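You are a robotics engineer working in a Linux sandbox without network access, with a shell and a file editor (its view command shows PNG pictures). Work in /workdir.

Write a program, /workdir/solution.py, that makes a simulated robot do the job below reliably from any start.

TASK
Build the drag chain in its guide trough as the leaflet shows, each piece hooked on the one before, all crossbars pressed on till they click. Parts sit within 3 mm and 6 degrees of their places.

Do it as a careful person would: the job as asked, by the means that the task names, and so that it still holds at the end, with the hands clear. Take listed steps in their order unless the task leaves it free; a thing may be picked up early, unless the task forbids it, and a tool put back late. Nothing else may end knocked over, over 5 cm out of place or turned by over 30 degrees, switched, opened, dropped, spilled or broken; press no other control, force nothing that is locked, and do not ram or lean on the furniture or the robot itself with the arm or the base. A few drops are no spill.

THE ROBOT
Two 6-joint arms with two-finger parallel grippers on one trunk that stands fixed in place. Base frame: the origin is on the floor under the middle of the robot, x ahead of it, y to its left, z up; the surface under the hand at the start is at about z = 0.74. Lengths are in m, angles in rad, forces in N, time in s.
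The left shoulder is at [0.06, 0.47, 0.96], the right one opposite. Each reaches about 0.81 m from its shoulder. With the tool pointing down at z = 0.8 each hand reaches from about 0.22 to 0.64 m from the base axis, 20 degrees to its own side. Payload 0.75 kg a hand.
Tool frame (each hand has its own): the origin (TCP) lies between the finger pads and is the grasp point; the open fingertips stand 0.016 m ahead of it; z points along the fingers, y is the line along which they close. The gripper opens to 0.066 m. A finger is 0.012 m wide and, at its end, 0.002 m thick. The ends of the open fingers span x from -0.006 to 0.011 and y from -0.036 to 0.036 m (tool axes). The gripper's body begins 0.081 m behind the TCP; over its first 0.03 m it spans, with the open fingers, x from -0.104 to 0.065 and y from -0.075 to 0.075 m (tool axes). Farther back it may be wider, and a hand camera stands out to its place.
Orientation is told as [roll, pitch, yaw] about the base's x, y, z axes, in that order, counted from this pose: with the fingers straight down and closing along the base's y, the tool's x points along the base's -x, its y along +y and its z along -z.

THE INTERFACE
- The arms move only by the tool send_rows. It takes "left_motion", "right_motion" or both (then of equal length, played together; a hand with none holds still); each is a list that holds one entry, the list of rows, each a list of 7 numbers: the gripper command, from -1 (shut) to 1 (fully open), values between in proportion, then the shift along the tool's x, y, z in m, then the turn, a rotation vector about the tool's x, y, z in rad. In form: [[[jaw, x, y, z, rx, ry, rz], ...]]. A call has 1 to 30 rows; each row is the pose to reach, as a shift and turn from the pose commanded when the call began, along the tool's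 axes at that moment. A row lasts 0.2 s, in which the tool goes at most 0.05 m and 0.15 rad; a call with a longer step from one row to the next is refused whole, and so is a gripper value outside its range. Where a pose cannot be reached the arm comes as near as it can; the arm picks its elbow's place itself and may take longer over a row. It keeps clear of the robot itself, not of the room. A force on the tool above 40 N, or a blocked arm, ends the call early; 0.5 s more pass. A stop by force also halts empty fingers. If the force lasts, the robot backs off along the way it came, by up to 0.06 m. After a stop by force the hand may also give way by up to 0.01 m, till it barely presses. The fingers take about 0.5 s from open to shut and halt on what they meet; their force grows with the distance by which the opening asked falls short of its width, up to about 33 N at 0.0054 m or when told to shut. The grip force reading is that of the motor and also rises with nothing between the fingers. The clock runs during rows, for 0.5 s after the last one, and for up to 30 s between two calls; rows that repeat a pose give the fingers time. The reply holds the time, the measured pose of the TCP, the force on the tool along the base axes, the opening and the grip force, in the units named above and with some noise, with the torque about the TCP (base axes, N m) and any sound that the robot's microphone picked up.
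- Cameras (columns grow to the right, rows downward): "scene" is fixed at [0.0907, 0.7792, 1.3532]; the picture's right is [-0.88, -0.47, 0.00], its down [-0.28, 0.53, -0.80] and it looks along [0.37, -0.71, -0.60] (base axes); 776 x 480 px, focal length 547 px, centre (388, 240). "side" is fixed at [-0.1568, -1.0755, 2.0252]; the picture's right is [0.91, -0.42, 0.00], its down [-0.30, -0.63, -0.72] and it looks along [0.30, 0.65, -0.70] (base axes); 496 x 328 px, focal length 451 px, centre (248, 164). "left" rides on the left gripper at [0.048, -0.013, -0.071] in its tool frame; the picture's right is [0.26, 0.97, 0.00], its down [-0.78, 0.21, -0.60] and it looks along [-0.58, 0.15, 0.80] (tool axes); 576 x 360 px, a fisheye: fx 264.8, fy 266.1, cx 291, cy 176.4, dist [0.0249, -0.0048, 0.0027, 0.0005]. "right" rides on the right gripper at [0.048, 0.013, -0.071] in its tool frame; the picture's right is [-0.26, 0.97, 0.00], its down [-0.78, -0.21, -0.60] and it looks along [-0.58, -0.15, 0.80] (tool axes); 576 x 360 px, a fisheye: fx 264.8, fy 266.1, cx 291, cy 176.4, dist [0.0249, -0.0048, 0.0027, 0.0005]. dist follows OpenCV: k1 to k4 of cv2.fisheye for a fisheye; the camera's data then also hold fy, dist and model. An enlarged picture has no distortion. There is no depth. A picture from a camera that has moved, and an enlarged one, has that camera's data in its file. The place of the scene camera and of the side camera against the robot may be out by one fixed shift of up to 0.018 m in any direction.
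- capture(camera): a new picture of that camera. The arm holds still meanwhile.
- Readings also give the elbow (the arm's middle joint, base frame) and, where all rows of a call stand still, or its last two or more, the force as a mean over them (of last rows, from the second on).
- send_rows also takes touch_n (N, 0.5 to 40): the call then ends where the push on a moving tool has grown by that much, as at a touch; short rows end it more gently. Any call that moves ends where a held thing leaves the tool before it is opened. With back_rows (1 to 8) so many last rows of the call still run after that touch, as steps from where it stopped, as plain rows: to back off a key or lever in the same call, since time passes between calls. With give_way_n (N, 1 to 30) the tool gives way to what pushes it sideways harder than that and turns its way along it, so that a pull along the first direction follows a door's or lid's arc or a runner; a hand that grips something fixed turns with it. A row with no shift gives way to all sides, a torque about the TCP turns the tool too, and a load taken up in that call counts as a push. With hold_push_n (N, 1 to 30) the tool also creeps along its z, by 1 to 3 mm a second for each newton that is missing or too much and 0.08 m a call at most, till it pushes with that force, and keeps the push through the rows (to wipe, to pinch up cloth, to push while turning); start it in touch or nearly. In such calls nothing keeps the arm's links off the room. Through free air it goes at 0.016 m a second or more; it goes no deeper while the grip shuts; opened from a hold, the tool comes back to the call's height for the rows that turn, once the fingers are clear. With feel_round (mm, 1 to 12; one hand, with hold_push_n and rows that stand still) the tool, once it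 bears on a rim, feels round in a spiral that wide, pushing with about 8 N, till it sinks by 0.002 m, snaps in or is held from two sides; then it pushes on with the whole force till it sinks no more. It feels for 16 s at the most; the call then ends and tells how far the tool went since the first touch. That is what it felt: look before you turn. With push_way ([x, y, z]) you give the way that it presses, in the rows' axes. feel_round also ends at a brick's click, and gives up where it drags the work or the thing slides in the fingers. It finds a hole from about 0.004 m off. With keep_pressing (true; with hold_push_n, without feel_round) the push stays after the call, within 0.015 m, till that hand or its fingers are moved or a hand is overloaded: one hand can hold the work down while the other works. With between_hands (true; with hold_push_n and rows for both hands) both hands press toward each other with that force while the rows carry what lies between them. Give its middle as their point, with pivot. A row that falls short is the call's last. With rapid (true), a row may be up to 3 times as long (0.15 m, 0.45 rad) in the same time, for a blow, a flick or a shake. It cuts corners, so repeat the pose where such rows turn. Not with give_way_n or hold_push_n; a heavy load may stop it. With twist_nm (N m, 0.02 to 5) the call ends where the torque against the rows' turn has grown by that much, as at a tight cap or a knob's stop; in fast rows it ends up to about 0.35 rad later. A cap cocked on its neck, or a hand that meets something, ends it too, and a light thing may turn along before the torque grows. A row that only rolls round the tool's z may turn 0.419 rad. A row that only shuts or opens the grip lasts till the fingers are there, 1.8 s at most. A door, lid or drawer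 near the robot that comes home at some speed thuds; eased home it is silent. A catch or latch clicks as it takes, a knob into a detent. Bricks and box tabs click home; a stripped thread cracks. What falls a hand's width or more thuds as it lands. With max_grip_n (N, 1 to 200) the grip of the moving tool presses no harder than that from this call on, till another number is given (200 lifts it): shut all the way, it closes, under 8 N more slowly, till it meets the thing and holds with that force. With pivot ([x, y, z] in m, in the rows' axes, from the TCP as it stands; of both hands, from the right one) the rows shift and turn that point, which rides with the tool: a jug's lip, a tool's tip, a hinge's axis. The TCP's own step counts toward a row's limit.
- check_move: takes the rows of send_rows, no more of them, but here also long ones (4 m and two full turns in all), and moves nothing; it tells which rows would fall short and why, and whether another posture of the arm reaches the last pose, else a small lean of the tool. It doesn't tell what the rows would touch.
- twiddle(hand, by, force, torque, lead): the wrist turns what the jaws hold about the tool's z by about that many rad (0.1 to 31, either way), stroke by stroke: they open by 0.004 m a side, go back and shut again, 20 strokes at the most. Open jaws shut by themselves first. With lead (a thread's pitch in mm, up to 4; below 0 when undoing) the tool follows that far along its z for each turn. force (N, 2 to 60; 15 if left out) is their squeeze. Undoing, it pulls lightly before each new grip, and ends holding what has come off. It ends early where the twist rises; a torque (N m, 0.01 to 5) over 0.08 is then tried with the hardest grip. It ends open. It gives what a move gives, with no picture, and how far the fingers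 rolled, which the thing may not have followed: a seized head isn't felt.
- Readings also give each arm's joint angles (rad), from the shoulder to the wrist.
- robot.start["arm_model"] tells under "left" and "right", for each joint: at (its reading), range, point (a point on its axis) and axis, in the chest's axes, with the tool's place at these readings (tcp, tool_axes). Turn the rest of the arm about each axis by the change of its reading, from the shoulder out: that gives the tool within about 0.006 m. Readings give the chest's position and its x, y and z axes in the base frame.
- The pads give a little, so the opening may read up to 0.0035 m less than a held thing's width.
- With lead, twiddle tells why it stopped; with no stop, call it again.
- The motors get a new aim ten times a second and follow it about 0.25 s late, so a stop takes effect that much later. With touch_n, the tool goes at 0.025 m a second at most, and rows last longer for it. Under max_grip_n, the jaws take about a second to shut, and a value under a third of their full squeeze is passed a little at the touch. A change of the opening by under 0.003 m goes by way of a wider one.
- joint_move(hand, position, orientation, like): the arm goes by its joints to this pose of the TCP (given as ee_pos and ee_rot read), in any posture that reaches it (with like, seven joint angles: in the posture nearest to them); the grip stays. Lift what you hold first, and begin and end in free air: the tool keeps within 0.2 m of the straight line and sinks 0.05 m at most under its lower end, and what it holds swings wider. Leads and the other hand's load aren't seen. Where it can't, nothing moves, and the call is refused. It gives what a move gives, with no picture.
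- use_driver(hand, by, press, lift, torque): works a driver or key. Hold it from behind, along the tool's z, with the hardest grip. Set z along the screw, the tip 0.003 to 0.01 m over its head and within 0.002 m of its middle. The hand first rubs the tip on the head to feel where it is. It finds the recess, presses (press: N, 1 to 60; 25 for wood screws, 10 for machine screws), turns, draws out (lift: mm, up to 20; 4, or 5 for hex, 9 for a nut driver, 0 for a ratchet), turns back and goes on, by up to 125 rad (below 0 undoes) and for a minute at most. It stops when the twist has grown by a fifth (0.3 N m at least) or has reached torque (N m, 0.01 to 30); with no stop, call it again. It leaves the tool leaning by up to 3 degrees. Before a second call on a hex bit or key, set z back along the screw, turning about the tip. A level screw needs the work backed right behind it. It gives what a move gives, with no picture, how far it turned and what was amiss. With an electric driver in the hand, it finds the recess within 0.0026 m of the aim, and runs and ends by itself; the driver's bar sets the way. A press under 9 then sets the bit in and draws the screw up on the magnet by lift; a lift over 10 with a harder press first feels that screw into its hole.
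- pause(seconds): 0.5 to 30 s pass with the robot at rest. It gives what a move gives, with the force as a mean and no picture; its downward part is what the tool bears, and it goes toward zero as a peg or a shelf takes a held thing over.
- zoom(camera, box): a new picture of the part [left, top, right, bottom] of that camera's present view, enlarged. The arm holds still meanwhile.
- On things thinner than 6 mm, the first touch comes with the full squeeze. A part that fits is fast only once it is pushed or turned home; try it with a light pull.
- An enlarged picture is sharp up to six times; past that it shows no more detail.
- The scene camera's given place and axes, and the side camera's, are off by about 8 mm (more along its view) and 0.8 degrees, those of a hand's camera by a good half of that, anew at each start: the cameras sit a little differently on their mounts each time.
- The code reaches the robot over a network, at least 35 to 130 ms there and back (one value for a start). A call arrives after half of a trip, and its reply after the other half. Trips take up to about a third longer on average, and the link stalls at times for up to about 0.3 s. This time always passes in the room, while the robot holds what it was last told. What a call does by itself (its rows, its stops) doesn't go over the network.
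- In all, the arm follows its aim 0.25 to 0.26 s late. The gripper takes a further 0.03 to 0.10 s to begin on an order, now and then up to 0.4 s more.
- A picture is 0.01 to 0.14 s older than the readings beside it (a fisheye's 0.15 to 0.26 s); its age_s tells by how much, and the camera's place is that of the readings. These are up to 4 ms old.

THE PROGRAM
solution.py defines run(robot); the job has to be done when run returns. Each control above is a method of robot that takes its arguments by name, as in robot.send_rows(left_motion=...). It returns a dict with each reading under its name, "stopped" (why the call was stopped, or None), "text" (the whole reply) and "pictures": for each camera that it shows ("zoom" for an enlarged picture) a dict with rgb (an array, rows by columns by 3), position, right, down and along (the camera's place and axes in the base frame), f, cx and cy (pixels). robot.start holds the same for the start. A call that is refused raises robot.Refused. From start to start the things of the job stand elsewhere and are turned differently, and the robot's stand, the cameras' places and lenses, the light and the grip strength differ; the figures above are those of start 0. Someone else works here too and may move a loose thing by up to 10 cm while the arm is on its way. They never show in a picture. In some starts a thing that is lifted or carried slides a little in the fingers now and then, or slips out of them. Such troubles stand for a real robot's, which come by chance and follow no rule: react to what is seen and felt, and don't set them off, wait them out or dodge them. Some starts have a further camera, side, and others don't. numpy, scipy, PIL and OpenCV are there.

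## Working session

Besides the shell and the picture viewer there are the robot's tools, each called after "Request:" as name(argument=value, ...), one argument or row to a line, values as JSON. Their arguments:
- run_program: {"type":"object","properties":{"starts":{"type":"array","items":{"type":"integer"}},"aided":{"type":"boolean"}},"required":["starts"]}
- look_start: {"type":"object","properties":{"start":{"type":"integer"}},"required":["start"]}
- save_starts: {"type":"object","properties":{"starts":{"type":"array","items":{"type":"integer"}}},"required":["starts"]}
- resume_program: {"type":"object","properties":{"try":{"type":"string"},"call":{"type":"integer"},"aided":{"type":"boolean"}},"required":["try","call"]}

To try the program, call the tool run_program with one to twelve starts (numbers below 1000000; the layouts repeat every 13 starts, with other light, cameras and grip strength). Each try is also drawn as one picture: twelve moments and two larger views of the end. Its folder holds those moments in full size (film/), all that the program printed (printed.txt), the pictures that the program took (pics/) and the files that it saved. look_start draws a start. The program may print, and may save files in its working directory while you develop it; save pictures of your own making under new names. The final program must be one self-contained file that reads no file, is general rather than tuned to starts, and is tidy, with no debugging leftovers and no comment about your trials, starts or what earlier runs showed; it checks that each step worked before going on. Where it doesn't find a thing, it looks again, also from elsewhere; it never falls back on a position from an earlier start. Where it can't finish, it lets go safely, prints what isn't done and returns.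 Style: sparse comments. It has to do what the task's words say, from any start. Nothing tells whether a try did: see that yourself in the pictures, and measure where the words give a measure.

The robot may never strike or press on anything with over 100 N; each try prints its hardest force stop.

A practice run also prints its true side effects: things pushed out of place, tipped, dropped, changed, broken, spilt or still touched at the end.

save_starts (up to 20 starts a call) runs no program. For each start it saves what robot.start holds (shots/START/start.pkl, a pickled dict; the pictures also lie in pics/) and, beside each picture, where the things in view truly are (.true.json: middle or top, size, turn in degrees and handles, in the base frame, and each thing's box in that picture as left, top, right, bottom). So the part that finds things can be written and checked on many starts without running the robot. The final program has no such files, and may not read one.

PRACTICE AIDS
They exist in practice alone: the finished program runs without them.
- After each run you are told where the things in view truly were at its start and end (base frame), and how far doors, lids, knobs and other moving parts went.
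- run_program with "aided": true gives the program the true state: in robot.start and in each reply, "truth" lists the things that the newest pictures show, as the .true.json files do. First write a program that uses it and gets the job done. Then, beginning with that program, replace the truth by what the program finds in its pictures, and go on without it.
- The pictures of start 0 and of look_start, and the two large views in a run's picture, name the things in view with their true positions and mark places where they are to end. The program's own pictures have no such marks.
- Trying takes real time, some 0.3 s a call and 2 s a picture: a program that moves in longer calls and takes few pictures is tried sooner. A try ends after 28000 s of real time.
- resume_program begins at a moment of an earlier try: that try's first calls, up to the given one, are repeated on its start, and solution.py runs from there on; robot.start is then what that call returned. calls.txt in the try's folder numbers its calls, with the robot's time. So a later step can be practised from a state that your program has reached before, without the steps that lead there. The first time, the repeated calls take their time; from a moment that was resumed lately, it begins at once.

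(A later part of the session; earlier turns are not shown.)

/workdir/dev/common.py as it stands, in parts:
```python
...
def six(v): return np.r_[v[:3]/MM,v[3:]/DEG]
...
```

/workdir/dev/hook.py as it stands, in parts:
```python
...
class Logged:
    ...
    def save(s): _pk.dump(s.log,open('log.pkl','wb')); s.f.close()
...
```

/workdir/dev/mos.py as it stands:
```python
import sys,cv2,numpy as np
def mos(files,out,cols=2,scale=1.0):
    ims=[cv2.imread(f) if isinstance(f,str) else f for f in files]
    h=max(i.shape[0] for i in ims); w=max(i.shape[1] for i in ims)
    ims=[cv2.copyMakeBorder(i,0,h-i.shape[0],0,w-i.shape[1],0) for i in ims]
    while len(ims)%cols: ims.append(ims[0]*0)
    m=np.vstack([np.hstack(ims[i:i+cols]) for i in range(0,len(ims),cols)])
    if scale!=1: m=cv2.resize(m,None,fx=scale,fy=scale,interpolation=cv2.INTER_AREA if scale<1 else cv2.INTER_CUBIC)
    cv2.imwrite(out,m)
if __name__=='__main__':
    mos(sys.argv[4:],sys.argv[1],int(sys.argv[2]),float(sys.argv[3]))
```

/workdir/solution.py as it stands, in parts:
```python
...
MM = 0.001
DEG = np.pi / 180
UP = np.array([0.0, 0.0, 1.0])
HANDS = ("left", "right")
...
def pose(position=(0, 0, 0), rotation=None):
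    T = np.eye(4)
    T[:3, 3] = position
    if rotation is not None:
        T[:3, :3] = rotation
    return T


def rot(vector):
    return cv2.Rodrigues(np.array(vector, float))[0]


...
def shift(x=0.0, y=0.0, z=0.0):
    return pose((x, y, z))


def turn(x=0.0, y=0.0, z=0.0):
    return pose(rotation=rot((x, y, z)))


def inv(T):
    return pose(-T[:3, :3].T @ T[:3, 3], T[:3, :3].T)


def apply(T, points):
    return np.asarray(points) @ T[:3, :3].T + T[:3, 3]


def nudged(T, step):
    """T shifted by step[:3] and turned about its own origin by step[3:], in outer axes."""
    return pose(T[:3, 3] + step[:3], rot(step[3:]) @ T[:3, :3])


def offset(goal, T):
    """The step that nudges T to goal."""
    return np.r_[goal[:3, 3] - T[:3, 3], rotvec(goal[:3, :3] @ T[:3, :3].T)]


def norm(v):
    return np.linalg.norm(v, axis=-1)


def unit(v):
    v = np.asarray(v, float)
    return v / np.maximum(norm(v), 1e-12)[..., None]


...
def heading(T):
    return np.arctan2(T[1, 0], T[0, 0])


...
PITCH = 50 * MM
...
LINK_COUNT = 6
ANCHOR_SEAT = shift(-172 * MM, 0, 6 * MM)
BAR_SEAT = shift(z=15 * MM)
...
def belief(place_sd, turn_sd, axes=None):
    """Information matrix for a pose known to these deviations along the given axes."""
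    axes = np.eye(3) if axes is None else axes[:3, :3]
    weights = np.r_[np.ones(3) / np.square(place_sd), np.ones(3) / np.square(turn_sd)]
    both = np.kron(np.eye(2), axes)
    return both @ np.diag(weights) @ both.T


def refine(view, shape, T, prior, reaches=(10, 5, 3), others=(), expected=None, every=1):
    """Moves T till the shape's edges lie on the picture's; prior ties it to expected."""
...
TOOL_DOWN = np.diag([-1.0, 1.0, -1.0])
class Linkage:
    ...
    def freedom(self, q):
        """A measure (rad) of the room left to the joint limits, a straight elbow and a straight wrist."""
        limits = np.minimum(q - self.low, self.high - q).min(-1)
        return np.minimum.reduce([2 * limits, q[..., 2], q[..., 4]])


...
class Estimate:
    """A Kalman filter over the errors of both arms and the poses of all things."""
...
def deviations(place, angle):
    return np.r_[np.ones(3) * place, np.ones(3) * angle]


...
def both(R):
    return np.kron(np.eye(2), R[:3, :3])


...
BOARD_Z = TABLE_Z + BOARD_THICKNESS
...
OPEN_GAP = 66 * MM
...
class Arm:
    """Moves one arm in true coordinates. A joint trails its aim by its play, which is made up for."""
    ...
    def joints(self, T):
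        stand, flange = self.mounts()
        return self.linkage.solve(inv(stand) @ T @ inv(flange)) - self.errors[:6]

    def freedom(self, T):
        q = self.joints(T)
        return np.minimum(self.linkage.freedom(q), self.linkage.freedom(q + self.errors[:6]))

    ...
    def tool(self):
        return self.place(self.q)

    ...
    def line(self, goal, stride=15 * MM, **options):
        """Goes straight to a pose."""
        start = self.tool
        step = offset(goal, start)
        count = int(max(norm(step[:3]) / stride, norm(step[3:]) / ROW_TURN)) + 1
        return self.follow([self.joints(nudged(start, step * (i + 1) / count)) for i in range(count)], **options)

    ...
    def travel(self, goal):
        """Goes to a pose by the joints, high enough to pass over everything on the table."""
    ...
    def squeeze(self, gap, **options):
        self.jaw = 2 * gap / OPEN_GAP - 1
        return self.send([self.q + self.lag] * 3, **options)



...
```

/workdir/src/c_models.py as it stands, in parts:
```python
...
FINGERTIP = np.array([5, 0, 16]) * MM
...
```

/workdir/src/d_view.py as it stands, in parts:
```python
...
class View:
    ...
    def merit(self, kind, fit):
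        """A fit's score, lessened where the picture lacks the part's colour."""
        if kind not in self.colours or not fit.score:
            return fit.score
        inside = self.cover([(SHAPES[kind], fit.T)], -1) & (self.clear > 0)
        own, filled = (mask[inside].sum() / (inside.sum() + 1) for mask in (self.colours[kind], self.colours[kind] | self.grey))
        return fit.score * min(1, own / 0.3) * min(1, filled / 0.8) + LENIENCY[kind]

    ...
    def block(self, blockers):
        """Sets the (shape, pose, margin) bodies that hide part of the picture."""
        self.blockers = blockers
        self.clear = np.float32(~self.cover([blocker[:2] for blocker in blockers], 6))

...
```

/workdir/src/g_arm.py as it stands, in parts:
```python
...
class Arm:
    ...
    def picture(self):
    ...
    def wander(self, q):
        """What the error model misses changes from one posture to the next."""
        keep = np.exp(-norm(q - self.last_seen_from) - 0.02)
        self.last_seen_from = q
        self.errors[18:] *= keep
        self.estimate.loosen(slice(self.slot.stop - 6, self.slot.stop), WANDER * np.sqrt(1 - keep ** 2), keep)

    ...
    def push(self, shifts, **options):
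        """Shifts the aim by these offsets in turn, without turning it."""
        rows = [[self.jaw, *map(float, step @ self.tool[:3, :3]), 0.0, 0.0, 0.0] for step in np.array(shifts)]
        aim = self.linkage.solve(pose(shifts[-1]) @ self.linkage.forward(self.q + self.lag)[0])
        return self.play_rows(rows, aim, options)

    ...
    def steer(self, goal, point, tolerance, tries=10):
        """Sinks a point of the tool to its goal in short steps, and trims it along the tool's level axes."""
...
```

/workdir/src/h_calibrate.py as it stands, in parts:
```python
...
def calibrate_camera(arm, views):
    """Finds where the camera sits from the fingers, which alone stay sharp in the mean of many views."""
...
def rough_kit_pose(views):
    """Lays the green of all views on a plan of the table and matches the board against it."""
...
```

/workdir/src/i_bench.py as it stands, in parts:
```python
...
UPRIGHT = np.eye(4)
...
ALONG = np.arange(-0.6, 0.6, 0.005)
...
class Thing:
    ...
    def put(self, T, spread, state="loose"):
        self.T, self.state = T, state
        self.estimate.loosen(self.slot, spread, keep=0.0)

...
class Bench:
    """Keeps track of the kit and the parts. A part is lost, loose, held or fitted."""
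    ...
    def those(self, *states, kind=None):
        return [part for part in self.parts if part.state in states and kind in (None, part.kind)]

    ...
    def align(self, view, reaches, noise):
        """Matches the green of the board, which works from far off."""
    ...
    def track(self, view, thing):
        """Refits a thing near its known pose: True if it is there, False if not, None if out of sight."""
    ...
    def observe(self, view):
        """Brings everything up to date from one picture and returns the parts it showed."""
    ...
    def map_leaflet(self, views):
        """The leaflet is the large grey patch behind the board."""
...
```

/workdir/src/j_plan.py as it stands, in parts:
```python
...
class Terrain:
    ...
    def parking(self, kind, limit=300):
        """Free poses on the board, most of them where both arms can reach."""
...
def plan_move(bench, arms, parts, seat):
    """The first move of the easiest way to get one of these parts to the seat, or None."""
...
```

```bash
cd /workdir; cat src/i_bench.py src/j_plan.py
```

```text
# ---------------------------------------------------------------- what stands where

COUNTS = {"anchor": 1, "link": LINK_COUNT, "end": 1, "bar": LINK_COUNT}
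UPRIGHT = np.eye(4)
STANCES = {kind: [UPRIGHT, turn(x=np.pi / 2), turn(x=-np.pi / 2), turn(x=np.pi)] for kind in COUNTS}
STANCES["bar"] = [UPRIGHT, turn(y=np.pi / 2), turn(y=np.pi)]
FLAT = deviations((8 * MM, 8 * MM, 0.3 * MM), (0.3 * DEG, 0.3 * DEG, 10 * DEG))
ASKEW = deviations((8 * MM, 8 * MM, 2 * MM), 10 * DEG)
GOOD_FIT = 0.42
ALONG = np.arange(-0.6, 0.6, 0.005)
LEAFLET_LEAN = 0.4


class Thing:
    def __init__(self, kind, shape, estimate):
        self.kind, self.shape, self.estimate = kind, shape, estimate
        self.T = np.eye(4)
        self.state = "lost"
        self.mishaps = 0.0
        self.slot = estimate.enrol(self, ASKEW)

    def absorb(self, step):
        self.T = nudged(self.T, step)

    def put(self, T, spread, state="loose"):
        self.T, self.state = T, state
        self.estimate.loosen(self.slot, spread, keep=0.0)

    @property
    def middle(self):
        return apply(self.T, self.shape.middle)


class Bench:
    """Keeps track of the kit and the parts. A part is lost, loose, held or fitted."""

    def __init__(self, estimate, kit_pose):
        self.estimate = estimate
        self.kit = Thing("kit", KIT, estimate)
        self.kit.put(kit_pose, deviations((0.02, 0.02, 1e-4), (1e-4, 1e-4, 3 * DEG)))
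        self.leaflet = np.ones(len(ALONG))
        self.tumbled = False
        self.parts = [Thing(kind, SHAPES[kind], estimate) for kind, count in COUNTS.items() for _ in range(count)]

    def those(self, *states, kind=None):
        return [part for part in self.parts if part.state in states and kind in (None, part.kind)]

    def beyond_board(self, points):
        local = apply(inv(self.kit.T), points)[..., :2]
        return np.maximum(BOARD_LOW - local, local - BOARD_HIGH).max(-1)

    def expect(self, view, thing):
        """A thing's pose in the camera frame, how that depends on the estimate, and its covariance."""
        arm, back = view.arm, inv(view.pose)
        carried = lever(thing.T[:3, 3] - arm.place(view.q)[:3, 3]) @ arm.sensitivity(view.q)
        H = both(back) @ self.estimate.rows((thing.slot, np.eye(6)), (arm.slot, -carried))
        return back @ thing.T, H, self.estimate.spread(H)

    def learn(self, H, expected, prior, fit, noise):
        pull = (fit.information + prior) @ offset(fit.T, expected)
        blur = np.linalg.inv(np.eye(6) + fit.information * np.square(noise))
        self.estimate.update(H, blur @ fit.information, blur @ pull)

    def bodies(self, view, but=None):
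        back = inv(view.pose)
        return [(thing.shape, back @ thing.T, 0.0) for thing in [self.kit, *self.those("loose", "fitted")]
                if thing is not but]

    def align(self, view, reaches, noise):
        """Matches the green of the board, which works from far off."""
        expected, H, spread = self.expect(view, self.kit)
        prior = np.linalg.inv(spread + np.diag(noise ** 2))
        fit = refine(GreenView(view), SHORELINE, expected, prior, reaches)
        if fit.count > 30:
            self.learn(H, expected, prior, fit, noise)
        return fit.score

    def track(self, view, thing):
        """Refits a thing near its known pose: True if it is there, False if not, None if out of sight."""
        expected, H, spread = self.expect(view, thing)
        others = self.bodies(view, thing)
        if thing is not self.kit and view.share(thing.shape, expected, others) < 0.15:
            return None
        noise = deviations((0.15 * MM, 0.15 * MM, 0.3 * MM), 0.15 * DEG) * max(1, norm(expected[:3, 3]) / 0.15)
        prior = np.linalg.inv(spread + np.diag(noise ** 2))
        doubt = 2.5 * view.f * np.sqrt(np.trace(spread[:2, :2])) / norm(expected[:3, 3])
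        fit = refine(view, thing.shape, expected, prior, (int(np.clip(doubt, 4, 25)), 4, 3), others)
        if fit.count < 30:
            return None
        if view.merit(thing.kind, fit) < GOOD_FIT:
            return None if view.share(thing.shape, expected, others) < 0.6 else False
        self.learn(H, expected, prior, fit, noise)
        return True

    def observe(self, view):
        """Brings everything up to date from one picture and returns the parts it showed."""
        view.arm.wander(view.q)
        self.track(view, self.kit)
        seen = []
        for part in sorted(self.those("loose", "fitted"), key=lambda part: norm(part.middle - view.pose[:3, 3])):
            there = self.track(view, part)
            if there:
                seen.append(part)
            elif there is not None and part.state == "loose":
                part.state = "lost"
        return seen + self.discover(view)

    def discover(self, view):
        found = []
        for kind in COUNTS:
            for spot in self.spots(view, kind) if self.those("lost", kind=kind) else ():
                for part in self.those("lost", kind=kind)[:1]:
                    if self.locate(view, part, spot):
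                        found.append(part)
        return found

    def spots(self, view, kind):
        """Places where a patch of this kind's colour and size belongs to no known thing."""
        height = BOARD_Z + SHAPES[kind].middle[2]
        per_mm = MM * view.f / max(view.pose[2, 3] - height, 0.1) / 4
        open_ground = view.clear * ~view.cover([body[:2] for body in self.bodies(view)], 3)

        def small(mask):
            return cv2.resize(mask * open_ground, None, fx=0.25, fy=0.25, interpolation=cv2.INTER_AREA)

        grey = cv2.GaussianBlur(small(view.grey), (0, 0), 4 * per_mm) > 0.5
        core = cv2.distanceTransform(np.uint8(grey), cv2.DIST_L2, 3) > 36 * per_mm
        backdrop = cv2.distanceTransform(np.uint8(~core), cv2.DIST_L2, 3) < 40 * per_mm
        size = (8 if kind == "bar" else 20) * per_mm
        mask = small(view.colours[kind]) * ~backdrop
        heat = cv2.GaussianBlur(mask, (0, 0), size, borderType=cv2.BORDER_CONSTANT)
        for _ in range(10):
            _, top, _, pixel = cv2.minMaxLoc(heat)
            if top < 0.25:
                return
            cv2.circle(heat, pixel, int(20 * per_mm + size), 0, -1)
            spot = view.ground(4 * np.array(pixel) + 1.5, height)
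            if self.on_table(spot):
                yield spot

    def on_table(self, points):
        ahead = apply(inv(self.kit.T), points)[..., 1] > TABLE_FRONT - 0.01
        return ahead & (self.beyond_board(points) < 0.16) & (self.before_leaflet(points) > -0.005)

    def map_leaflet(self, views):
        """The leaflet is the large grey patch behind the board."""
        behind = np.arange(BOARD_HIGH[1] + 0.01, 0.45, 0.005)
        grid = apply(self.kit.T, np.dstack(np.meshgrid(ALONG, behind, [-BOARD_THICKNESS], indexing="ij")))
        total, count = plan_view(views, grid, lambda view: view.grey)
        paper = np.uint8(cv2.blur(np.float32(total >= 0.7 * count), (3, 3)) > 0.4)
        paper = cv2.morphologyEx(paper, cv2.MORPH_CLOSE, np.ones((3, 3)))
        paper = cv2.morphologyEx(paper, cv2.MORPH_OPEN, np.ones((15, 13))) & (count > 0.5)
        foot = np.where(paper.sum(1) > 5, behind[paper.argmax(1)], 1.0)
        self.leaflet = cv2.erode(foot, np.ones((7, 1))).ravel()

    def before_leaflet(self, points):
        x, y, z = np.moveaxis(apply(inv(self.kit.T), points), -1, 0)
        return np.interp(x, ALONG, self.leaflet) + LEAFLET_LEAN * z - y

    def locate(self, view, part, spot):
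        """Searches all headings and stances of a part round a spot."""
        shape, back, others = part.shape, inv(view.pose), self.bodies(view, part)
        reach = 25 * MM * view.f / norm(apply(back, spot))
        best = (GOOD_FIT + 0.05, None, None)
        for stance in STANCES[part.kind] if self.tumbled else STANCES[part.kind][:1 + (part.kind == "bar")]:
            rough = []
            for yaw in np.arange(0, 360, 12) * DEG:
                T = pose(spot) @ turn(z=yaw) @ stance @ pose(-shape.middle)
                _, pixels, normals, rim = view.visible(shape, back @ T, every=3)
                if len(pixels) > 25:
                    slip, score = view.slide(pixels, normals, rim, reach)
                    moved = view.ground(view.project(apply(back, spot)) + slip, spot[2])
                    rough.append((score, pose(moved - spot) @ T))
            for score, T in sorted(rough, key=first)[-4:]:
                for start, spread in self.restings(view, shape, T) if score > 0.2 else ():
                    prior = belief(spread[:3], spread[3:], back)
                    wide = int(np.clip(reach / 4, 6, 20))
                    fit = refine(view, shape, back @ start, prior, (wide, wide // 2, 3), others, every=2)
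                    merit = view.merit(part.kind, fit) - 0.02 * (spread is ASKEW) - 0.02 * (stance is not UPRIGHT)
                    if merit > best[0] and view.share(shape, fit.T, others) > 0.6 and self.vacant(part, view.pose @ fit.T):
                        best = merit, view.pose @ fit.T, score
            if best[0] > 0.6 and part.kind != "bar":
                break
        part.merit = best[0]; part.rough = best[2]
        if best[1] is not None:
            edge = np.abs(self.beyond_board(apply(best[1], shape.middle))) < shape.radius
            part.put(best[1], ASKEW if edge else FLAT)
            self.track(view, part)
        return best[1] is not None

    def vacant(self, part, T):
        middle = apply(T, part.shape.middle)
        return all(norm(middle - other.middle) > (12 if part.kind == "bar" else 35) * MM
                   for other in self.those("loose", "fitted", kind=part.kind) if other is not part)

    def restings(self, view, shape, T):
        """Ways to rest that look like T: on the board, on the table, or tipped over the board's edge."""
        middle, R = apply(T, shape.middle), T[:3, :3]
        pixel = view.project(apply(inv(view.pose), middle))
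        beyond = self.beyond_board(middle)

        def on(level, rotation):
            height = level - ((shape.corners - shape.middle) @ rotation.T)[:, 2].min()
            return pose(view.ground(pixel, height), rotation) @ pose(-shape.middle)

        if beyond < 15 * MM:
            yield on(BOARD_Z, R), FLAT
        if beyond > 0:
            yield on(TABLE_Z, R), FLAT
        if -25 * MM < beyond < shape.radius:
            outward = unit([self.beyond_board(middle + MM * axis) - beyond for axis in np.eye(3)])
            sideways = R[:, 1] * np.sign(R[:, 1] @ outward)
            for way, angle in ((outward, 14), (sideways, 18), (outward, 30)):
                yield on(TABLE_Z, rot(np.cross(UP, way) * angle * DEG) @ R), ASKEW


# ---------------------------------------------------------------- planning

NEVER = 1000.0
REGRASP_COST = 3.0
CELL = 2 * MM


class Grasp:
    """A pose of the tool in a part's frame. Only a true one is good for fitting the part."""

    def __init__(self, point, width, spin, pitch, roll=0, cost=0.0, true=True):
        self.point, self.width = np.array(point) * MM, width * MM
        self.T = (pose(self.point) @ turn(z=spin * DEG) @ turn(x=roll * DEG) @ turn(y=pitch * DEG)
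                  @ pose(rotation=TOOL_DOWN) @ pose(-FINGERTIP))
        self.opening = min(OPEN_GAP, self.width + 22 * MM)
        finger = FINGER + (0, self.opening / 2, 0)
        self.fingers = np.vstack([finger, finger * (1, -1, 1)])
        self.cost = cost + abs(roll) / 4
        self.true = true and roll == 0 and abs(pitch) <= 35
        self.name = f"{point} s{spin} p{pitch} r{roll}"


def make_grasps(kind):
    if kind == "bar":
        ends = [Grasp((-2 * np.sin(pitch * DEG) * np.cos(spin * DEG), 0, 16.5 - 2 * np.cos(pitch * DEG)), 56, spin, pitch, roll, BAR_END_COST)
                for spin, pitch, roll in product((0, 180), range(-180, 180, 5), (0,))]
        return ends + [Grasp((0, 0, 12), 13, spin, pitch, roll)
                       for spin, pitch, roll in product((90, -90), range(-60, 50, 10), (0, -8, 8))]
    places = {"link": (0,), "anchor": (-19, -36, 0), "end": (4, 18, 34)}[kind]
    grasps = [Grasp((x, 0, 17), 56, spin, pitch, roll, abs(x - places[0]) / 20)
              for x, spin, pitch, roll in product(places, (0, 180), range(-60, 50, 10), (0, -5, 5, -10, 10))]
    if kind != "link":
        grasps += [Grasp((x, side * 24, 16), 8, spin, pitch, roll, 4, False) for x, side, spin, pitch, roll
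                   in product(places[1:], SIDES, (0, 180), range(-60, 50, 10), (0, -15, 15, -30, 30))]
    return grasps


BAR_END_COST = 0.5
GRASPS = {kind: make_grasps(kind) for kind in COUNTS}


def carry(poses, points):
    return points @ np.swapaxes(poses[..., :3, :3], -1, -2) + poses[..., None, :3, 3]


class Terrain:
    """The heights of what stands on the table, but for one part."""

    def __init__(self, bench, but=None):
        self.bench = bench
        self.to_map = shift(0.7, 0.4) @ inv(bench.kit.T)
        heights = np.full((450, 700), TABLE_Z, np.float32)
        heights[:, :110] += 0.05
        heights[:, 640:] += 0.15
        board = np.array([(*corner, 0) for corner in product(*np.c_[BOARD_LOW, BOARD_HIGH])])
        hulls = [apply(thing.T, hull) for thing in [bench.kit, *bench.those("loose", "fitted")]
                 if thing is not but for hull in thing.shape.hulls]
        for hull in sorted(hulls + [apply(bench.kit.T, board)], key=lambda hull: hull[:, 2].max()):
            outline = cv2.convexHull(np.int32(apply(self.to_map, hull)[:, :2] / CELL))
            cv2.fillConvexPoly(heights, outline, hull[:, 2].max())
        self.fine, self.coarse = (cv2.dilate(heights, cv2.getStructuringElement(cv2.MORPH_ELLIPSE, (n, n))) for n in (3, 11))

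    def room(self, points, heights):
        cells = np.int32(apply(self.to_map, points)[..., :2] / CELL).clip(0, np.array(heights.shape[::-1]) - 1)
        return (points[..., 2] - heights[cells[..., 1], cells[..., 0]]).min(-1)

    def costs(self, arms, grasps, poses):
        """How awkward it is for each arm to hold a part at each pose by each grasp: [pose, arm, grasp]."""
        tools = np.array(poses)[:, None] @ np.array([grasp.T for grasp in grasps])
        fingers = np.array([grasp.fingers for grasp in grasps])
        costs = np.full((len(poses), len(arms), len(grasps)), NEVER)
        for a, arm in enumerate(arms):
            p, g = np.nonzero(tools[..., 2, 2] < -0.35)
            freedom = np.minimum(arm.freedom(tools[p, g]), arm.freedom(shift(z=0.06) @ tools[p, g]) + 0.05)
            p, g, freedom = (values[freedom > 0.25] for values in (p, g, freedom))
            palm = carry(tools[p, g], PALM)
            room = np.minimum(self.room(carry(tools[p, g], fingers[g]), self.fine) * 2,
                              self.room(palm, self.coarse) - 5 * MM)
            leaflet = self.bench.before_leaflet(palm).min(-1)
            costs[p, a, g] = ((np.arccos(-tools[p, g, 2, 2].clip(-1, 1)) / (30 * DEG)) ** 2
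                              + 6 * np.maximum(0.65 - freedom, 0) + NEVER * (room < 0)
                              + np.maximum(1 - room / (8 * MM), 0) + np.maximum(10 - leaflet / MM, 0) / 2)
        return costs + [grasp.cost / 2 for grasp in grasps]

    def parking(self, kind, limit=300):
        """Free poses on the board, most of them where both arms can reach."""
        shape, poses = SHAPES[kind], []
        spots = apply(self.bench.kit.T, lattice(range(-360, 361, 15), range(-140, 116, 12), (0,)))
        for stance, yaw in product(STANCES[kind][:1 + (kind == "bar")], np.arange(0, 360, 30) * DEG):
            T = turn(z=yaw) @ stance @ pose(-shape.middle)
            T = shift(z=-apply(T, shape.corners)[:, 2].min()) @ T
            shadow = np.unique(np.round(apply(T, shape.points) * (1, 1, 0) / (5 * MM)), axis=0) * 5 * MM
            poses += [pose(spot) @ T for spot in spots[self.room(spots[:, None] + shadow, self.coarse) > -2 * MM]]
        poses = np.array(poses)
        rank = (np.abs(poses[:, 1, 3]) + 0.03) ** 2 * np.random.default_rng(0).random(len(poses))
        return poses[np.argsort(rank)[:limit]]


class Move:
    """One pick and place: to the seat, or to a parking pose if there is one."""

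    def __init__(self, cost, part, arm, grasp, parking):
        self.cost, self.part, self.arm, self.grasp, self.parking = cost, part, arm, grasp, parking


def plan_move(bench, arms, parts, seat):
    """The first move of the easiest way to get one of these parts to the seat, or None."""
    kind, terrain = parts[0].kind, Terrain(bench, parts[0] if len(parts) == 1 else None)
    grasps = GRASPS[kind]
    seats = [seat, seat @ turn(z=np.pi)] if kind == "bar" else [seat]
    finish = 1.5 * terrain.costs(arms, grasps, [shift(z=SEAT_RELIEF[kind]) @ T for T in seats]).min(0)
    finish += [0 if grasp.true else NEVER for grasp in grasps]
    picks = np.vstack([Terrain(bench, part).costs(arms, grasps, [part.T]) + part.mishaps for part in parts])
    onward, via = finish, None
    if (picks + finish).min() > REGRASP_COST:
        parking = terrain.parking(kind)
        parked = terrain.costs(arms, grasps, parking)
        for _ in range(3):
            via = parked + REGRASP_COST + (parked + onward).min((1, 2))[:, None, None]
            onward = np.minimum(finish, via.min(0))
    total = picks + onward
    p, a, g = np.unravel_index(total.argmin(), total.shape)
    if total[p, a, g] >= NEVER:
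        return None
    direct = finish[a, g] <= onward[a, g]
    return Move(total[p, a, g], parts[p], arms[a], grasps[g], None if direct else parking[via[:, a, g].argmin()])


SEAT_RELIEF = {"anchor": 5 * MM, "link": 20 * MM, "end": 20 * MM, "bar": 12 * MM}
```

```bash
cd /workdir; cat dev/common.py dev/hook.py dev/build.py dev/x_survey.py dev/t_plan.py; nproc; free -g; df -h /workdir | tail -1
```

```text
import sys,glob,pickle,json,time
sys.path.insert(0,'/workdir/dev')
from mos import mos
for f in sorted(glob.glob('/workdir/src/[a-y]_*.py')):
    exec(compile(open(f).read(),f,'exec'))
np.set_printoptions(precision=2,suppress=True,linewidth=170)
def draw(view,items,img=None,k=1):
    if img is None: img=cv2.resize(view.rgb[...,::-1],None,fx=k,fy=k,interpolation=cv2.INTER_CUBIC).copy()
    for it in items:
        shape,T=it[:2]
        _,px,n,rim=view.visible(shape,T,it[2] if len(it)>2 else ())
        for p,r in zip(px,rim):
            q=np.round((p+0.5)*k-0.5).astype(int)
            img[q[1],q[0]]=(0,0,255) if r else (0,255,255)
    return img
def six(v): return np.r_[v[:3]/MM,v[3:]/DEG]
def loadpic(f):
    p=json.load(open(f[:-4]+'.json')); p['rgb']=cv2.imread(f)[...,::-1]; return p
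KN={'blue anchor bracket':'anchor','orange end bracket':'end','loose chain link':'link','white crossbar':'bar','guide trough':'trough'}
def layout(s):
    out={}
    for f in glob.glob(f'/workdir/shots/{s%13}/pics/*.true.json'):
        for t in [v for v in json.load(open(f)).values() if isinstance(v,list)][0]:
            if t['name'] in KN: out[(t['name'],tuple(t['centre']))]=dict(t,kind=KN[t['name']])
    return list(out.values())
class Replay:
    def __init__(s,run):
        s.dir=run; s.L=pickle.load(open(run+'/log.pkl','rb')); s.start=s.L[0][2]
        s.files=dict(zip([i for i,l in enumerate(s.L) if l[0]=='zoom'],sorted(glob.glob(run+'/pics/*_zoom.png'))))
    def zoom(s,**k):
        p=dict(s.L[s.i][2]['pictures']['zoom']); p['rgb']=cv2.imread(s.files[s.i])[...,::-1]; return {'pictures':{'zoom':p}}
    def views(s,arms):
        for s.i,(n,k,r) in enumerate(s.L):
            if 'left_ee_pos' in r:
                for a in arms: a.note(r)
            if n=='zoom': v=[a for a in arms if a.name==k['camera']][0].picture(); v.i=s.i; yield v
import pickle as _pk, time as _tm
np.set_printoptions(precision=2,suppress=True,linewidth=170)
def six(v): return np.r_[v[:3]/MM,v[3:]/DEG]
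class Logged:
    def __init__(s,robot):
        s.robot=robot; s.start=robot.start; s.Refused=robot.Refused; s.log=[('start',{},s.strip(robot.start))]; s.truth=robot.start.get('truth'); s.t=0
        global ROBOT; ROBOT=s; s.f=open('notes.txt','w')
    def strip(s,r):
        r=dict(r); r['pictures']={k:{a:b for a,b in p.items() if a!='rgb'} for k,p in r.get('pictures',{}).items()}; return r
    def __getattr__(s,n):
        def f(**k):
            r=getattr(s.robot,n)(**k); s.log.append((n,k,s.strip(r))); s.t=r.get('time_s',s.t)
            if n in('zoom','capture') and r.get('truth'): s.truth=r['truth']
            if r['stopped']: dbg('STOPPED',r['stopped'])
            return r
        return f
    def save(s): _pk.dump(s.log,open('log.pkl','wb')); s.f.close()
def dbg(*a): print(f'[{len(ROBOT.log)-1} {ROBOT.t:.0f}s]',*a,file=ROBOT.f,flush=True)
import sys,glob
src=''.join(open(f).read() for f in sorted(glob.glob('/workdir/src/[a-z]_*.py')))
for f in sys.argv[1:]: src+='\n'+open('/workdir/dev/'+f+'.py').read()
open('/workdir/solution.py','w').write(src)
compile(src,'solution.py','exec')
BOX=[141,0,441,250]
def look_pose(arm,cam,p,D):
    c=[]
    toward=unit((arm.linkage.shoulder-p)*(1,1,0))
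    for lean in (0,10,20,30,40,50):
        for spin in range(0,360,15):
            c.append((lean,pose(p)@turn(*np.cross(UP,toward)*lean*DEG)@turn(z=spin*DEG)@shift(z=D)@turn(x=np.pi-12*DEG)@inv(cam)))
    T=np.array([t for _,t in c]); q=arm.joints(T)
    cost=np.array([l for l,_ in c])*0.1+norm(q-arm.q)*0.5+np.abs(q[:,3])+100*(arm.freedom(T)<0.4)
    return T[cost.argmin()]
def run(robot):
    r=Logged(robot); E=Estimate(); arms=[Arm(r,h,E) for h in HANDS]; rng=np.random.default_rng(1)
    park=lambda a:pose((0.34,0.45*a.side,0.98),TOOL_DOWN)
    try:
        arms[1].travel(park(arms[1]))
        for a in arms:
            cam=inv(a.read)@View(r.zoom(camera=a.name,box=BOX)['pictures']['zoom']).told
            for x,y,D in ((.45,.12,.42),(.35,.08,.28),(.57,.08,.28),(.57,.26,.28),(.35,.26,.28),(.35,.44,.28),(.57,.44,.28)):
                g=look_pose(a,cam,np.array([x,y*a.side,.75]),D); a.travel(g); dbg(a.name,g[:3,3]/MM,a.q,six(offset(g,a.tool)))
                r.zoom(camera=a.name,box=BOX)
            a.travel(park(a))
    finally: r.save()
src=open('/workdir/dev/t_det.py').read().replace("    for v in V[1:7]","    B.map_leaflet(V)\n    for v in V[1:7]")
exec(src+'''
    ix=np.flatnonzero(B.leaflet<.9); print('  leaflet',ALONG[ix[[0,-1]]],B.leaflet[ix][::12])
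    seats=[('anchor',0)]+[('link',i) for i in range(1,7)]+[('end',7)]+[('bar',i) for i in range(1,7)]; t0=time.time(); n=0
    for kind,i in seats:
        seat=B.kit.T@ANCHOR_SEAT@shift(PITCH*i)@(BAR_SEAT if kind=='bar' else np.eye(4))
        for it in range(4):
            m=plan_move(B,arms,B.those('loose',kind=kind),seat); n+=1
            if m is None: print('  NO PLAN',kind,i,[p.middle for p in B.those('loose',kind=kind)]); break
            if m.cost>6: print('  ',kind,i,round(m.cost,1),m.part.middle,m.arm.name,m.grasp.name[-16:],None if m.parking is None else (m.parking[:3,3],round(m.parking[2,2])))
            if m.parking is None: m.part.T=seat; m.part.state='fitted'; break
            m.part.T=m.parking
    print('  moves',n,'time',round(time.time()-t0))
''')
2
               total        used        free      shared  buff/cache   available
Mem:               3           0           3           0           0           3
Swap:              0           0           0
/dev/vda        252G  1.9G   80G   3% /
```

```bash
cd /workdir; cat dev/t_det.py; ls runs | tail -20; cat runs/012_start26/calls.txt | head -20; python3 - <<'E'
import pickle
L=pickle.load(open('runs/012_start26/log.pkl','rb'))
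print(L[1][2].keys()); print(L[1][2]['text']); print(L[2][2].keys()); print(L[2][2]['text']); print(L[0][2].keys())
E
cat shots/0/pics/*scene.true.json | head -60
```

```text
exec(open('/workdir/dev/common.py').read())
ims=[]
for run in sorted(glob.glob('runs/012_*')):
    s=int(run.split('start')[1])
    if len(sys.argv)>1 and str(s) not in sys.argv: continue
    R=Replay(run); E=Estimate(); arms=[Arm(R,h,E) for h in HANDS]; V=list(R.views(arms))
    V=V[1:8]+V[9:]
    for a in arms:
        vs=[v for v in V if v.arm is a]; calibrate_camera(a,vs)
        for v in vs: v.blockers=[(make_fingers(v.gap),inv(a.camera),MM)]
    sc,T=rough_kit_pose(V); B=Bench(E,T); t0=time.time()
    for reaches,noise in (((70,50,30,16,8),deviations(4*MM,1*DEG)),((16,8,4),deviations(1.5*MM,.4*DEG))):
        for v in V: v.arm.wander(v.q); B.align(v,reaches,noise)
    for v in V: v.arm.wander(v.q); B.track(v,B.kit)
    for v in V[1:7]+V[8:]: B.observe(v)
    L=layout(s); tr=[t for t in L if t['kind']=='trough'][0]['centre']; K=pose([tr[0],tr[1],.75])@turn(z=-np.pi/2); W=K@inv(B.kit.T)
    print(s,'time',round(time.time()-t0,1),'min merit',min(p.merit for p in B.those('loose')))
    for p in B.parts:
        if p.state=='lost': print('   lost',p.kind); continue
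        m=apply(W,p.middle); t=min([t for t in L if t['kind']==p.kind],key=lambda t:norm(m-t['centre'])); T=W@p.T
        per=180 if p.kind=='bar' else 360; dy=(heading(T)/DEG-t['yaw']+per/2)%per-per/2; tilt=np.arccos(T[2,2].clip(-1,1))/DEG
        if norm(m-t['centre'])>.004 or (abs(dy)>3 and t['tilt']<80) or abs(tilt-t['tilt'])>4: print('   ',p.kind,t['centre'],(m-t['centre'])/MM,round(dy),round(tilt),t['tilt'],round(p.merit,2))
005_start10
006_start3
006_start6
006_start9
007_start1
007_start6
007_start7
008_start13
008_start23
009_start23
010_start23
011_start23
012_start26
012_start28
012_start30
012_start31
012_start33
012_start35
012_start36
012_start37
1 4.0 s send_rows
2 4.1 s zoom
3 7.9 s send_rows
4 8.0 s zoom
5 10.7 s send_rows
6 10.8 s zoom
7 13.6 s send_rows
8 13.7 s zoom
9 16.3 s send_rows
10 16.4 s zoom
11 19.2 s send_rows
12 19.3 s zoom
13 21.9 s send_rows
14 22.0 s zoom
15 24.9 s send_rows
16 24.9 s zoom
17 29.8 s send_rows
18 31.4 s send_rows
19 31.4 s zoom
20 35.7 s send_rows
dict_keys(['stopped', 'text', 'time_s', 'left_ee_pos', 'left_ee_rot', 'left_wrist_force', 'left_mean force', 'left_ft_torque', 'left_finger_gap', 'left_grasp_force', 'left_joint angles', 'left_elbow', 'right_ee_pos', 'right_ee_rot', 'right_wrist_force', 'right_mean force', 'right_ft_torque', 'right_finger_gap', 'right_grasp_force', 'right_joint angles', 'right_elbow', "right joints allow a turn about the tool's z of", 'chest position', 'chest axes', 'pictures'])
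time_s: 4.0
left_ee_pos: [0.3598, 0.2108, 1.0091]
left_ee_rot: [0.009, 0.012, -0.002]
left_wrist_force: [-0.5, 0.0, -0.9]
left_mean force: [0.2, -0.31, -0.34]
left_ft_torque: [-0.03, -0.05, 0.01]
left_finger_gap: 0.0664
left_grasp_force: 0.1
left_joint angles: [0.712, 0.145, 0.0, 1.559, 0.002, 1.454, 0.709]
left_elbow: [0.1378, 0.4011, 1.2464]
right_ee_pos: [0.3372, -0.4496, 0.9807]
right_ee_rot: [0.012, -0.009, 0.003]
right_wrist_force: [2.4, 0.5, 0.7]
right_mean force: [2.23, -0.16, 0.43]
right_ft_torque: [0.05, 0.08, 0.0]
right_finger_gap: 0.0659
right_grasp_force: 0.0
right_joint angles: [0.065, -0.234, 0.0, 2.093, 0.012, 1.274, 0.056]
right_elbow: [0.0507, -0.4713, 1.264]
right joints allow a turn about the tool's z of: [2.967, -2.967]
chest position: [0.0001, 0.0001, 0.9599]
chest axes: [[1.0, 0.0, 0.0], [0.0, 1.0, 0.0], [0.0, 0.0, 1.0]]
dict_keys(['stopped', 'text', '1.45 times; it has an f, cx and cy of its own', 'pictures'])
1.45 times; it has an f, cx and cy of its own
dict_keys(['stopped', 'text', 'time_s', 'left_ee_pos', 'left_ee_rot', 'left_wrist_force', 'left_ft_torque', 'left_finger_gap', 'left_grasp_force', 'left_joint angles', 'left_elbow', 'right_ee_pos', 'right_ee_rot', 'right_wrist_force', 'right_ft_torque', 'right_finger_gap', 'right_grasp_force', 'right_joint angles', 'right_elbow', 'chest position', 'chest axes', 'pictures', 'arm_model'])
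{"time_s": 0.0, "things": [{"name": "blue anchor bracket", "centre": [0.542, 0.108, 0.767], "size": [0.087, 0.056, 0.034], "yaw": -52.0, "tilt": 0, "foot_top_z": [0.75, 0.784], "box": [328, 215, 364, 258]}, {"name": "orange end bracket", "centre": [0.544, -0.024, 0.767], "size": [0.084, 0.056, 0.034], "yaw": -86.0, "tilt": 0, "foot_top_z": [0.75, 0.784], "box": [357, 182, 400, 217]}, {"name": "loose chain link", "centre": [0.318, 0.312, 0.767], "size": [0.084, 0.056, 0.034], "yaw": 50.0, "tilt": 0, "foot_top_z": [0.75, 0.784], "box": [372, 326, 442, 380]}, {"name": "loose chain link", "centre": [0.448, 0.332, 0.767], "size": [0.084, 0.056, 0.034], "yaw": -41.0, "tilt": 0, "foot_top_z": [0.75, 0.784], "box": [296, 306, 347, 361]}, {"name": "loose chain link", "centre": [0.561, 0.397, 0.767], "size": [0.084, 0.056, 0.034], "yaw": -126.0, "tilt": 0, "foot_top_z": [0.75, 0.784], "box": [197, 311, 263, 364]}, {"name": "loose chain link", "centre": [0.309, -0.367, 0.764], "size": [0.084, 0.056, 0.034], "yaw": -178.0, "tilt": 16, "foot_top_z": [0.74, 0.789], "box": [522, 140, 563, 162]}, {"name": "loose chain link", "centre": [0.34, -0.186, 0.767], "size": [0.084, 0.056, 0.034], "yaw": -176.0, "tilt": 0, "foot_top_z": [0.75, 0.784], "box": [481, 168, 527, 199]}, {"name": "loose chain link", "centre": [0.467, -0.295, 0.767], "size": [0.084, 0.056, 0.034], "yaw": 42.0, "tilt": 0, "foot_top_z": [0.75, 0.784], "box": [445, 136, 488, 162]}, {"name": "white crossbar", "centre": [0.364, 0.193, 0.76], "size": [0.013, 0.056, 0.021], "yaw": -164.0, "tilt": 0, "foot_top_z": [0.75, 0.771], "box": [406, 279, 420, 308]}, {"name": "white crossbar", "centre": [0.361, 0.451, 0.75], "size": [0.013, 0.056, 0.021], "yaw": -49.0, "tilt": 0, "foot_top_z": [0.74, 0.761], "box": [303, 412, 349, 438]},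 {"name": "white crossbar", "centre": [0.329, -0.088, 0.76], "size": [0.013, 0.056, 0.021], "yaw": -98.0, "tilt": 0, "foot_top_z": [0.75, 0.771], "box": [479, 202, 508, 221]}, {"name": "white crossbar", "centre": [0.274, 0.2, 0.76], "size": [0.013, 0.056, 0.021], "yaw": -21.0, "tilt": 0, "foot_top_z": [0.75, 0.771], "box": [449, 301, 481, 328]}, {"name": "white crossbar", "centre": [0.574, -0.189, 0.755], "size": [0.013, 0.056, 0.021], "yaw": -93.0, "tilt": 18, "foot_top_z": [0.737, 0.774], "box": [390, 158, 414, 170]}, {"name": "white crossbar", "centre": [0.607, -0.255, 0.747], "size": [0.013, 0.056, 0.021], "yaw": -178.0, "tilt": 90, "foot_top_z": [0.74, 0.753], "box": [393, 144, 410, 159]}, {"name": "guide trough", "centre": [0.432, 0.035, 0.76], "size": [0.456, 0.07, 0.02], "yaw": -90.0, "tilt": 0, "foot_top_z": [0.75, 0.77], "box": [335, 171, 479, 321]}, {"name": "chain kit board", "centre": [0.42, 0.035, 0.745], "size": [0.78, 0.31, 0.01], "yaw": -90.0, "tilt": 0, "foot_top_z": [0.74, 0.75], "box": [213, 137, 560, 444]}]}
```

View /workdir/start0/pics/000_scene.png

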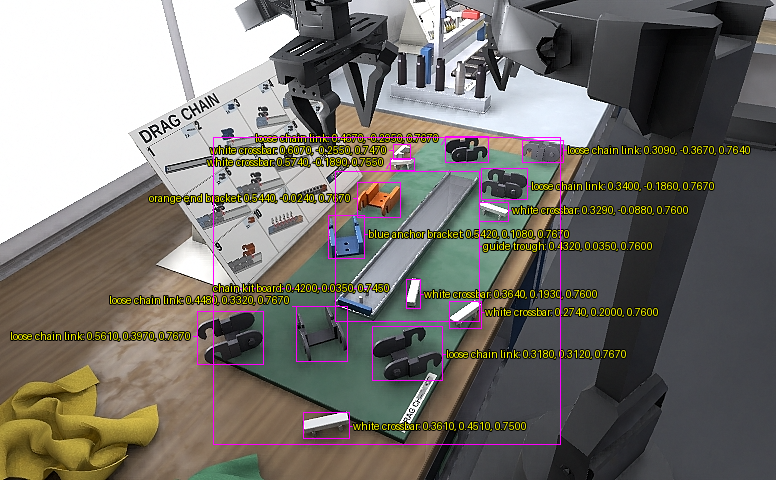

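```bash
cd /workdir; cat > dev/build.py <<'E'
import sys,glob,re
src=''.join(open(f).read() for f in sorted(glob.glob('/workdir/src/[a-z]_*.py')))
if len(sys.argv)==1: src=''.join(l for l in src.splitlines(True) if not l.rstrip().endswith('#D')).rstrip()+'\n'
for f in sys.argv[1:]: src+='\n'+(f if '=' in f else open('/workdir/dev/'+f+'.py').read())
open('/workdir/solution.py','w').write(src)
compile(src,'solution.py','exec')
E
cat >> dev/hook.py <<'E'
LIMIT=99
_run=run
def run(robot):
    r=Logged(robot)
    try: _run(r)
    except BaseException:
        import traceback; dbg(traceback.format_exc()); print('CRASH')
    finally: r.save()
E
cat >> dev/common.py <<'E'
def dbg(*a): pass
E
python3 - <<'E'
import re
p='/workdir/src/j_plan.py'; s=open(p).read()
s=s.replace('''        self.name = f"{point} s{spin} p{pitch} r{roll}"''','''        self.name = f"{np.round(point)} s{spin} p{pitch} r{roll}" #D''')
s=s.replace('"link": (0,)','"link": (-5,)')
s=s.replace('''

SEAT_RELIEF = {"anchor": 5 * MM, "link": 20 * MM, "end": 20 * MM, "bar": 12 * MM}
''','')
s=s.replace('''CELL = 2 * MM
''','''CELL = 2 * MM
SEAT_RELIEF = {"anchor": 5 * MM, "link": 20 * MM, "end": 20 * MM, "bar": 12 * MM}
''')
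open(p,'w').write(s)
p='/workdir/src/i_bench.py'; s=open(p).read()
s=s.replace("part.merit = best[0]; part.rough = best[2]","part.merit = best[0]; part.rough = best[2]; best[1] is None or dbg('found', part.kind, apply(best[1], shape.middle) / MM, round(best[0], 2)) #D")
s=s.replace("ALONG = np.arange(-0.6, 0.6, 0.005)","ALONG = np.arange(-0.42, 0.42, 0.005)")
s=s.replace("np.interp(x, ALONG, self.leaflet)","np.interp(x, ALONG, self.leaflet, 1, 1)")
open(p,'w').write(s)
E
cat > src/k_job.py <<'E'
# ---------------------------------------------------------------- the job

SURVEY = [(0.45, 0.12, 0.42), (0.35, 0.08, 0.28), (0.57, 0.08, 0.28), (0.57, 0.26, 0.28),
          (0.35, 0.26, 0.28), (0.35, 0.44, 0.28), (0.57, 0.44, 0.28)]
FIRST_TOUCH = {"anchor": 14 * MM, "link": 33 * MM, "end": 33 * MM, "bar": 19 * MM}


class Stuck(Exception):
    pass


class Job:
    def __init__(self, robot):
        self.estimate = Estimate()
        self.arms = [Arm(robot, name, self.estimate) for name in HANDS]
        self.bench = None
        self.chain = []

    def park(self, arm):
        rest = pose((0.34, 0.45 * arm.side, 0.98), TOOL_DOWN)
        if norm(offset(rest, arm.tool)[:3]) > 0.05:
            arm.travel(rest)

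    def make_way(self, arm):
        for other in self.arms:
            if other is not arm:
                self.park(other)

    def look_at(self, arm, point, distance):
        self.make_way(arm)
        axis = np.cross(UP, unit((arm.linkage.shoulder - point) * (1, 1, 0)))
        leans, spins = np.array(list(product(range(0, 60, 10), range(0, 360, 15)))).T * DEG
        aim = shift(z=distance) @ turn(x=np.pi - 12 * DEG) @ inv(arm.camera)
        poses = np.array([pose(point, rot(axis * lean)) @ turn(z=spin) @ aim for lean, spin in zip(leans, spins)])
        q = arm.joints(poses)
        cost = 6 * leans + norm(q - arm.q) / 2 + np.abs(q[:, 3]) + 100 * np.maximum(0.45 - arm.freedom(poses), 0)
        arm.travel(poses[cost.argmin()])
        return arm.picture()

    def survey(self):
        views = []
        for arm in self.arms[::-1]:
            arm.picture()
            own = [self.look_at(arm, np.array([x, y * arm.side, BOARD_Z]), distance) for x, y, distance in SURVEY]
            if not calibrate_camera(arm, own):
                raise Stuck(f"the {arm.name} camera does not show its fingers")
            views += own
        match, kit_pose = rough_kit_pose(views)
        if match < 0.3:
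            raise Stuck("the board with the trough was not found")
        bench = self.bench = Bench(self.estimate, kit_pose)
        for reaches, noise in (((70, 50, 30, 16, 8), 4), ((16, 8, 4), 1.5)):
            for view in views:
                view.arm.wander(view.q)
                bench.align(view, reaches, noise * deviations(MM, DEG / 4))
        for view in views:
            view.arm.wander(view.q)
            bench.track(view, bench.kit)
        bench.map_leaflet(views)
        for view in sorted(views, key=lambda view: view.pose[2, 3] > BOARD_Z + 0.3):
            bench.observe(view)

    def pick(self, move):
        arm, part, grasp = move.arm, move.part, move.grasp
        self.make_way(arm)
        planned = part.T
        arm.jaw = 2 * grasp.opening / OPEN_GAP - 1
        for back, go in ((60 * MM, arm.travel), (28 * MM, arm.line)):
            go(part.T @ grasp.T @ shift(z=-back))
            seen = self.bench.observe(arm.picture())
            moved = offset(part.T, planned)
            dbg('hover', part in seen, six(moved), six(offset(part.T @ grasp.T @ shift(z=-back), arm.tool))) #D
            if part not in seen or norm(moved[:3]) > 10 * MM or norm(moved[3:]) > 10 * DEG:
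                return False
        arm.steer(part.T @ grasp.T @ shift(z=-20 * MM), FINGERTIP, np.array([3, 1.5, 4]) * MM)
        ok = arm.steer(part.T @ grasp.T, FINGERTIP, np.array([1.5, 1.5, 1.5]) * MM)
        dbg('at', ok, six(offset(part.T @ grasp.T, arm.tool))) #D
        arm.squeeze(0)
        dbg('gap', arm.gap, arm.force) #D
        if abs(arm.gap + 1 * MM - grasp.width) > 3.5 * MM:
            part.mishaps += 1
            self.let_go(arm, grasp)
            return False
        grip = inv(arm.tool) @ part.T
        slack = offset(grip @ pose(grasp.point), inv(grasp.T) @ pose(grasp.point)) * (1, 0, 1, 0, 1, 0)
        arm.grip = nudged(inv(grasp.T) @ pose(grasp.point), slack) @ pose(-grasp.point)
        arm.held, part.state = part, "held"
        arm.line(shift(z=50 * MM) @ arm.tool)
        return self.check_load(arm)

    def check_load(self, arm):
        view, part, back = arm.picture(), arm.held, inv(arm.camera)
        prior = belief(np.array([3, 0.7, 3]) * MM, np.array([2, 6, 1]) * DEG, back)
        fit = refine(view, part.shape, back @ arm.grip, prior, (20, 10, 5, 3))
        dbg('load', round(fit.score, 2), round(view.merit(part.kind, fit), 2), six(offset(arm.camera @ fit.T, arm.grip)), arm.gap) #D
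        arm.grip = arm.camera @ fit.T
        view.block(view.blockers + [(part.shape, fit.T, 0.5 * MM)])
        before = arm.tool #D
        self.bench.observe(view)
        dbg('   tool moved', six(offset(arm.tool, before))) #D
        return True

    def let_go(self, arm, grasp):
        arm.squeeze(grasp.opening)
        arm.held = None
        arm.push(np.outer([5, 10, 20, 35, 50, 50], -arm.tool[:3, 2]) * MM)

    def seat(self, kind, index):
        kit = self.bench.kit.T
        if kind == "anchor":
            return kit @ ANCHOR_SEAT
        if kind == "bar":
            x, y, _ = apply(inv(kit) @ self.chain[index].T, (0, 0, 27 * MM))
            return kit @ shift(x, y, ANCHOR_SEAT[2, 3]) @ turn(z=heading(inv(kit) @ self.chain[index].T)) @ BAR_SEAT
        x, y, _ = apply(inv(kit) @ self.chain[index - 1].T, (PITCH / 2, 0, 17 * MM))
        return kit @ shift(x + PITCH / 2, y, ANCHOR_SEAT[2, 3])

    def put_down(self, move):
        arm, part = move.arm, move.part
        arm.travel(shift(z=30 * MM) @ move.parking @ inv(arm.grip))
        self.check_load(arm)
        point = apply(arm.grip, part.shape.middle)
        arm.line(shift(z=15 * MM) @ move.parking @ inv(arm.grip))
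        arm.steer(shift(z=MM) @ move.parking @ inv(arm.grip), point, np.array([4, 4, 1.5]) * MM)
        part.put(arm.tool @ arm.grip, deviations(2 * MM, 3 * DEG))
        self.let_go(arm, move.grasp)
        self.bench.observe(arm.picture())

    def fit(self, move, index):
        arm, part, kind = move.arm, move.part, move.part.kind
        flips = [UPRIGHT, turn(z=np.pi)][:1 + (kind == "bar")]
        flip = max(flips, key=lambda flip: arm.freedom(self.seat(kind, index) @ flip @ inv(arm.grip)))

        def goal(height=0.0):
            return shift(z=height) @ self.seat(kind, index) @ flip @ inv(arm.grip)

        def err(): return six(both(inv(self.bench.kit.T)) @ offset(arm.tool @ arm.grip, self.seat(kind, index) @ flip)) #D
        touch = FIRST_TOUCH[kind]
        arm.travel(goal(touch + 30 * MM))
        self.check_load(arm)
        dbg('above', err()) #D
        arm.line(goal(touch + 14 * MM))
        dbg('line', err()) #D
        if norm(offset(goal(), arm.tool)[3:]) > 0.8 * DEG:
            arm.line(goal(touch + 10 * MM))
            dbg('line', err()) #D
        self.check_load(arm)
        point = apply(arm.grip, (0 if kind == "bar" else -25 * MM, 0, 0))
        axes = self.bench.kit.T[:3, :3].T
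        pressed, clicks = 0.0, arm.clicks
        for _ in range(30):
            miss = axes @ arm.miss(goal(), point)
            height = -miss[2]
            if kind != "bar" and height < 0.8 * MM and pressed > 3 * MM or arm.clicks > clicks or pressed > (60 if kind == "bar" and height < 5 * MM else 16) * MM:
                break
            entering = height > touch - 3 * MM
            off = np.abs(miss[:2]) > np.array((0.8, 0.4) if entering else (1.0, 1.0)) * MM
            down = 1 * MM if off.any() and touch < height < touch + 5 * MM else 4 * MM
            step = np.r_[(0.7 * miss[:2] + 0.3 * MM * np.sign(miss[:2])) * off, -down] @ axes
            rows = [step / 2, step, step]
            if pressed > 4 * MM and height > 2 * MM:
                rows += [step + 3 * MM * k * axes[0 if kind == "bar" else 1] for k in (0.5, 1, 0.5, 0, -0.5, -1, -0.5, 0, 0)]
            arm.push(rows)
            pressed = max(0.0, pressed + down - (height + arm.miss(goal(), point)[2]))
            dbg('  sink', len(rows), -axes @ arm.miss(goal(), point) / MM, err()[3:], round(pressed / MM, 1), axes @ arm.force, arm.clicks) #D
        self.check_load(arm)
        dbg('down', err()) #D
        arm.push([UP * max(pressed - 2 * MM, 0) * k for k in (0.5, 1)])
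        part.put(arm.tool @ arm.grip, deviations(1.5 * MM, 2 * DEG), "fitted")
        self.let_go(arm, move.grasp)
        seen = self.bench.observe(arm.picture())
        miss = both(inv(self.bench.kit.T)) @ offset(part.T, self.seat(kind, index) @ flip)
        dbg('FITTED', kind, index, part in seen, six(miss), apply(inv(self.bench.kit.T @ ANCHOR_SEAT), part.T[:3, 3]) / MM) #D
        if norm(miss[:3]) > 4 * MM:
            part.state = "loose"
            part.mishaps += 1
            return False
        return True

    def install(self, kind, index):
        for _ in range(6):
            parts = self.bench.those("loose", kind=kind)
            move = parts and plan_move(self.bench, self.arms, parts, self.seat(kind, index))
            if not move:
                raise Stuck(f"no {kind} within reach")
            dbg('MOVE', kind, index, move.arm.name, round(move.cost, 1), move.part.middle / MM, move.grasp.name, None if move.parking is None else move.parking[:3, 3] / MM) #D
            if not self.pick(move):
                continue
            if move.parking is not None:
                self.put_down(move)
            elif self.fit(move, index):
                return move.part
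        raise Stuck(f"the {kind} would not go in")

    def build(self):
        self.survey()
        for index, kind in enumerate(["anchor"] + ["link"] * LINK_COUNT + ["end"]):
            if index > LIMIT: break #D
            self.chain.append(self.install(kind, index))
        for index in range(1, LINK_COUNT + 1):
            if index > LIMIT: break #D
            self.install("bar", index)


def run(robot):
    job = Job(robot)
    try:
        job.build()
    except Stuck as reason:
        print("Not done:", reason)
E
python3 dev/build.py hook LIMIT=2
```

```text
(no output)
```

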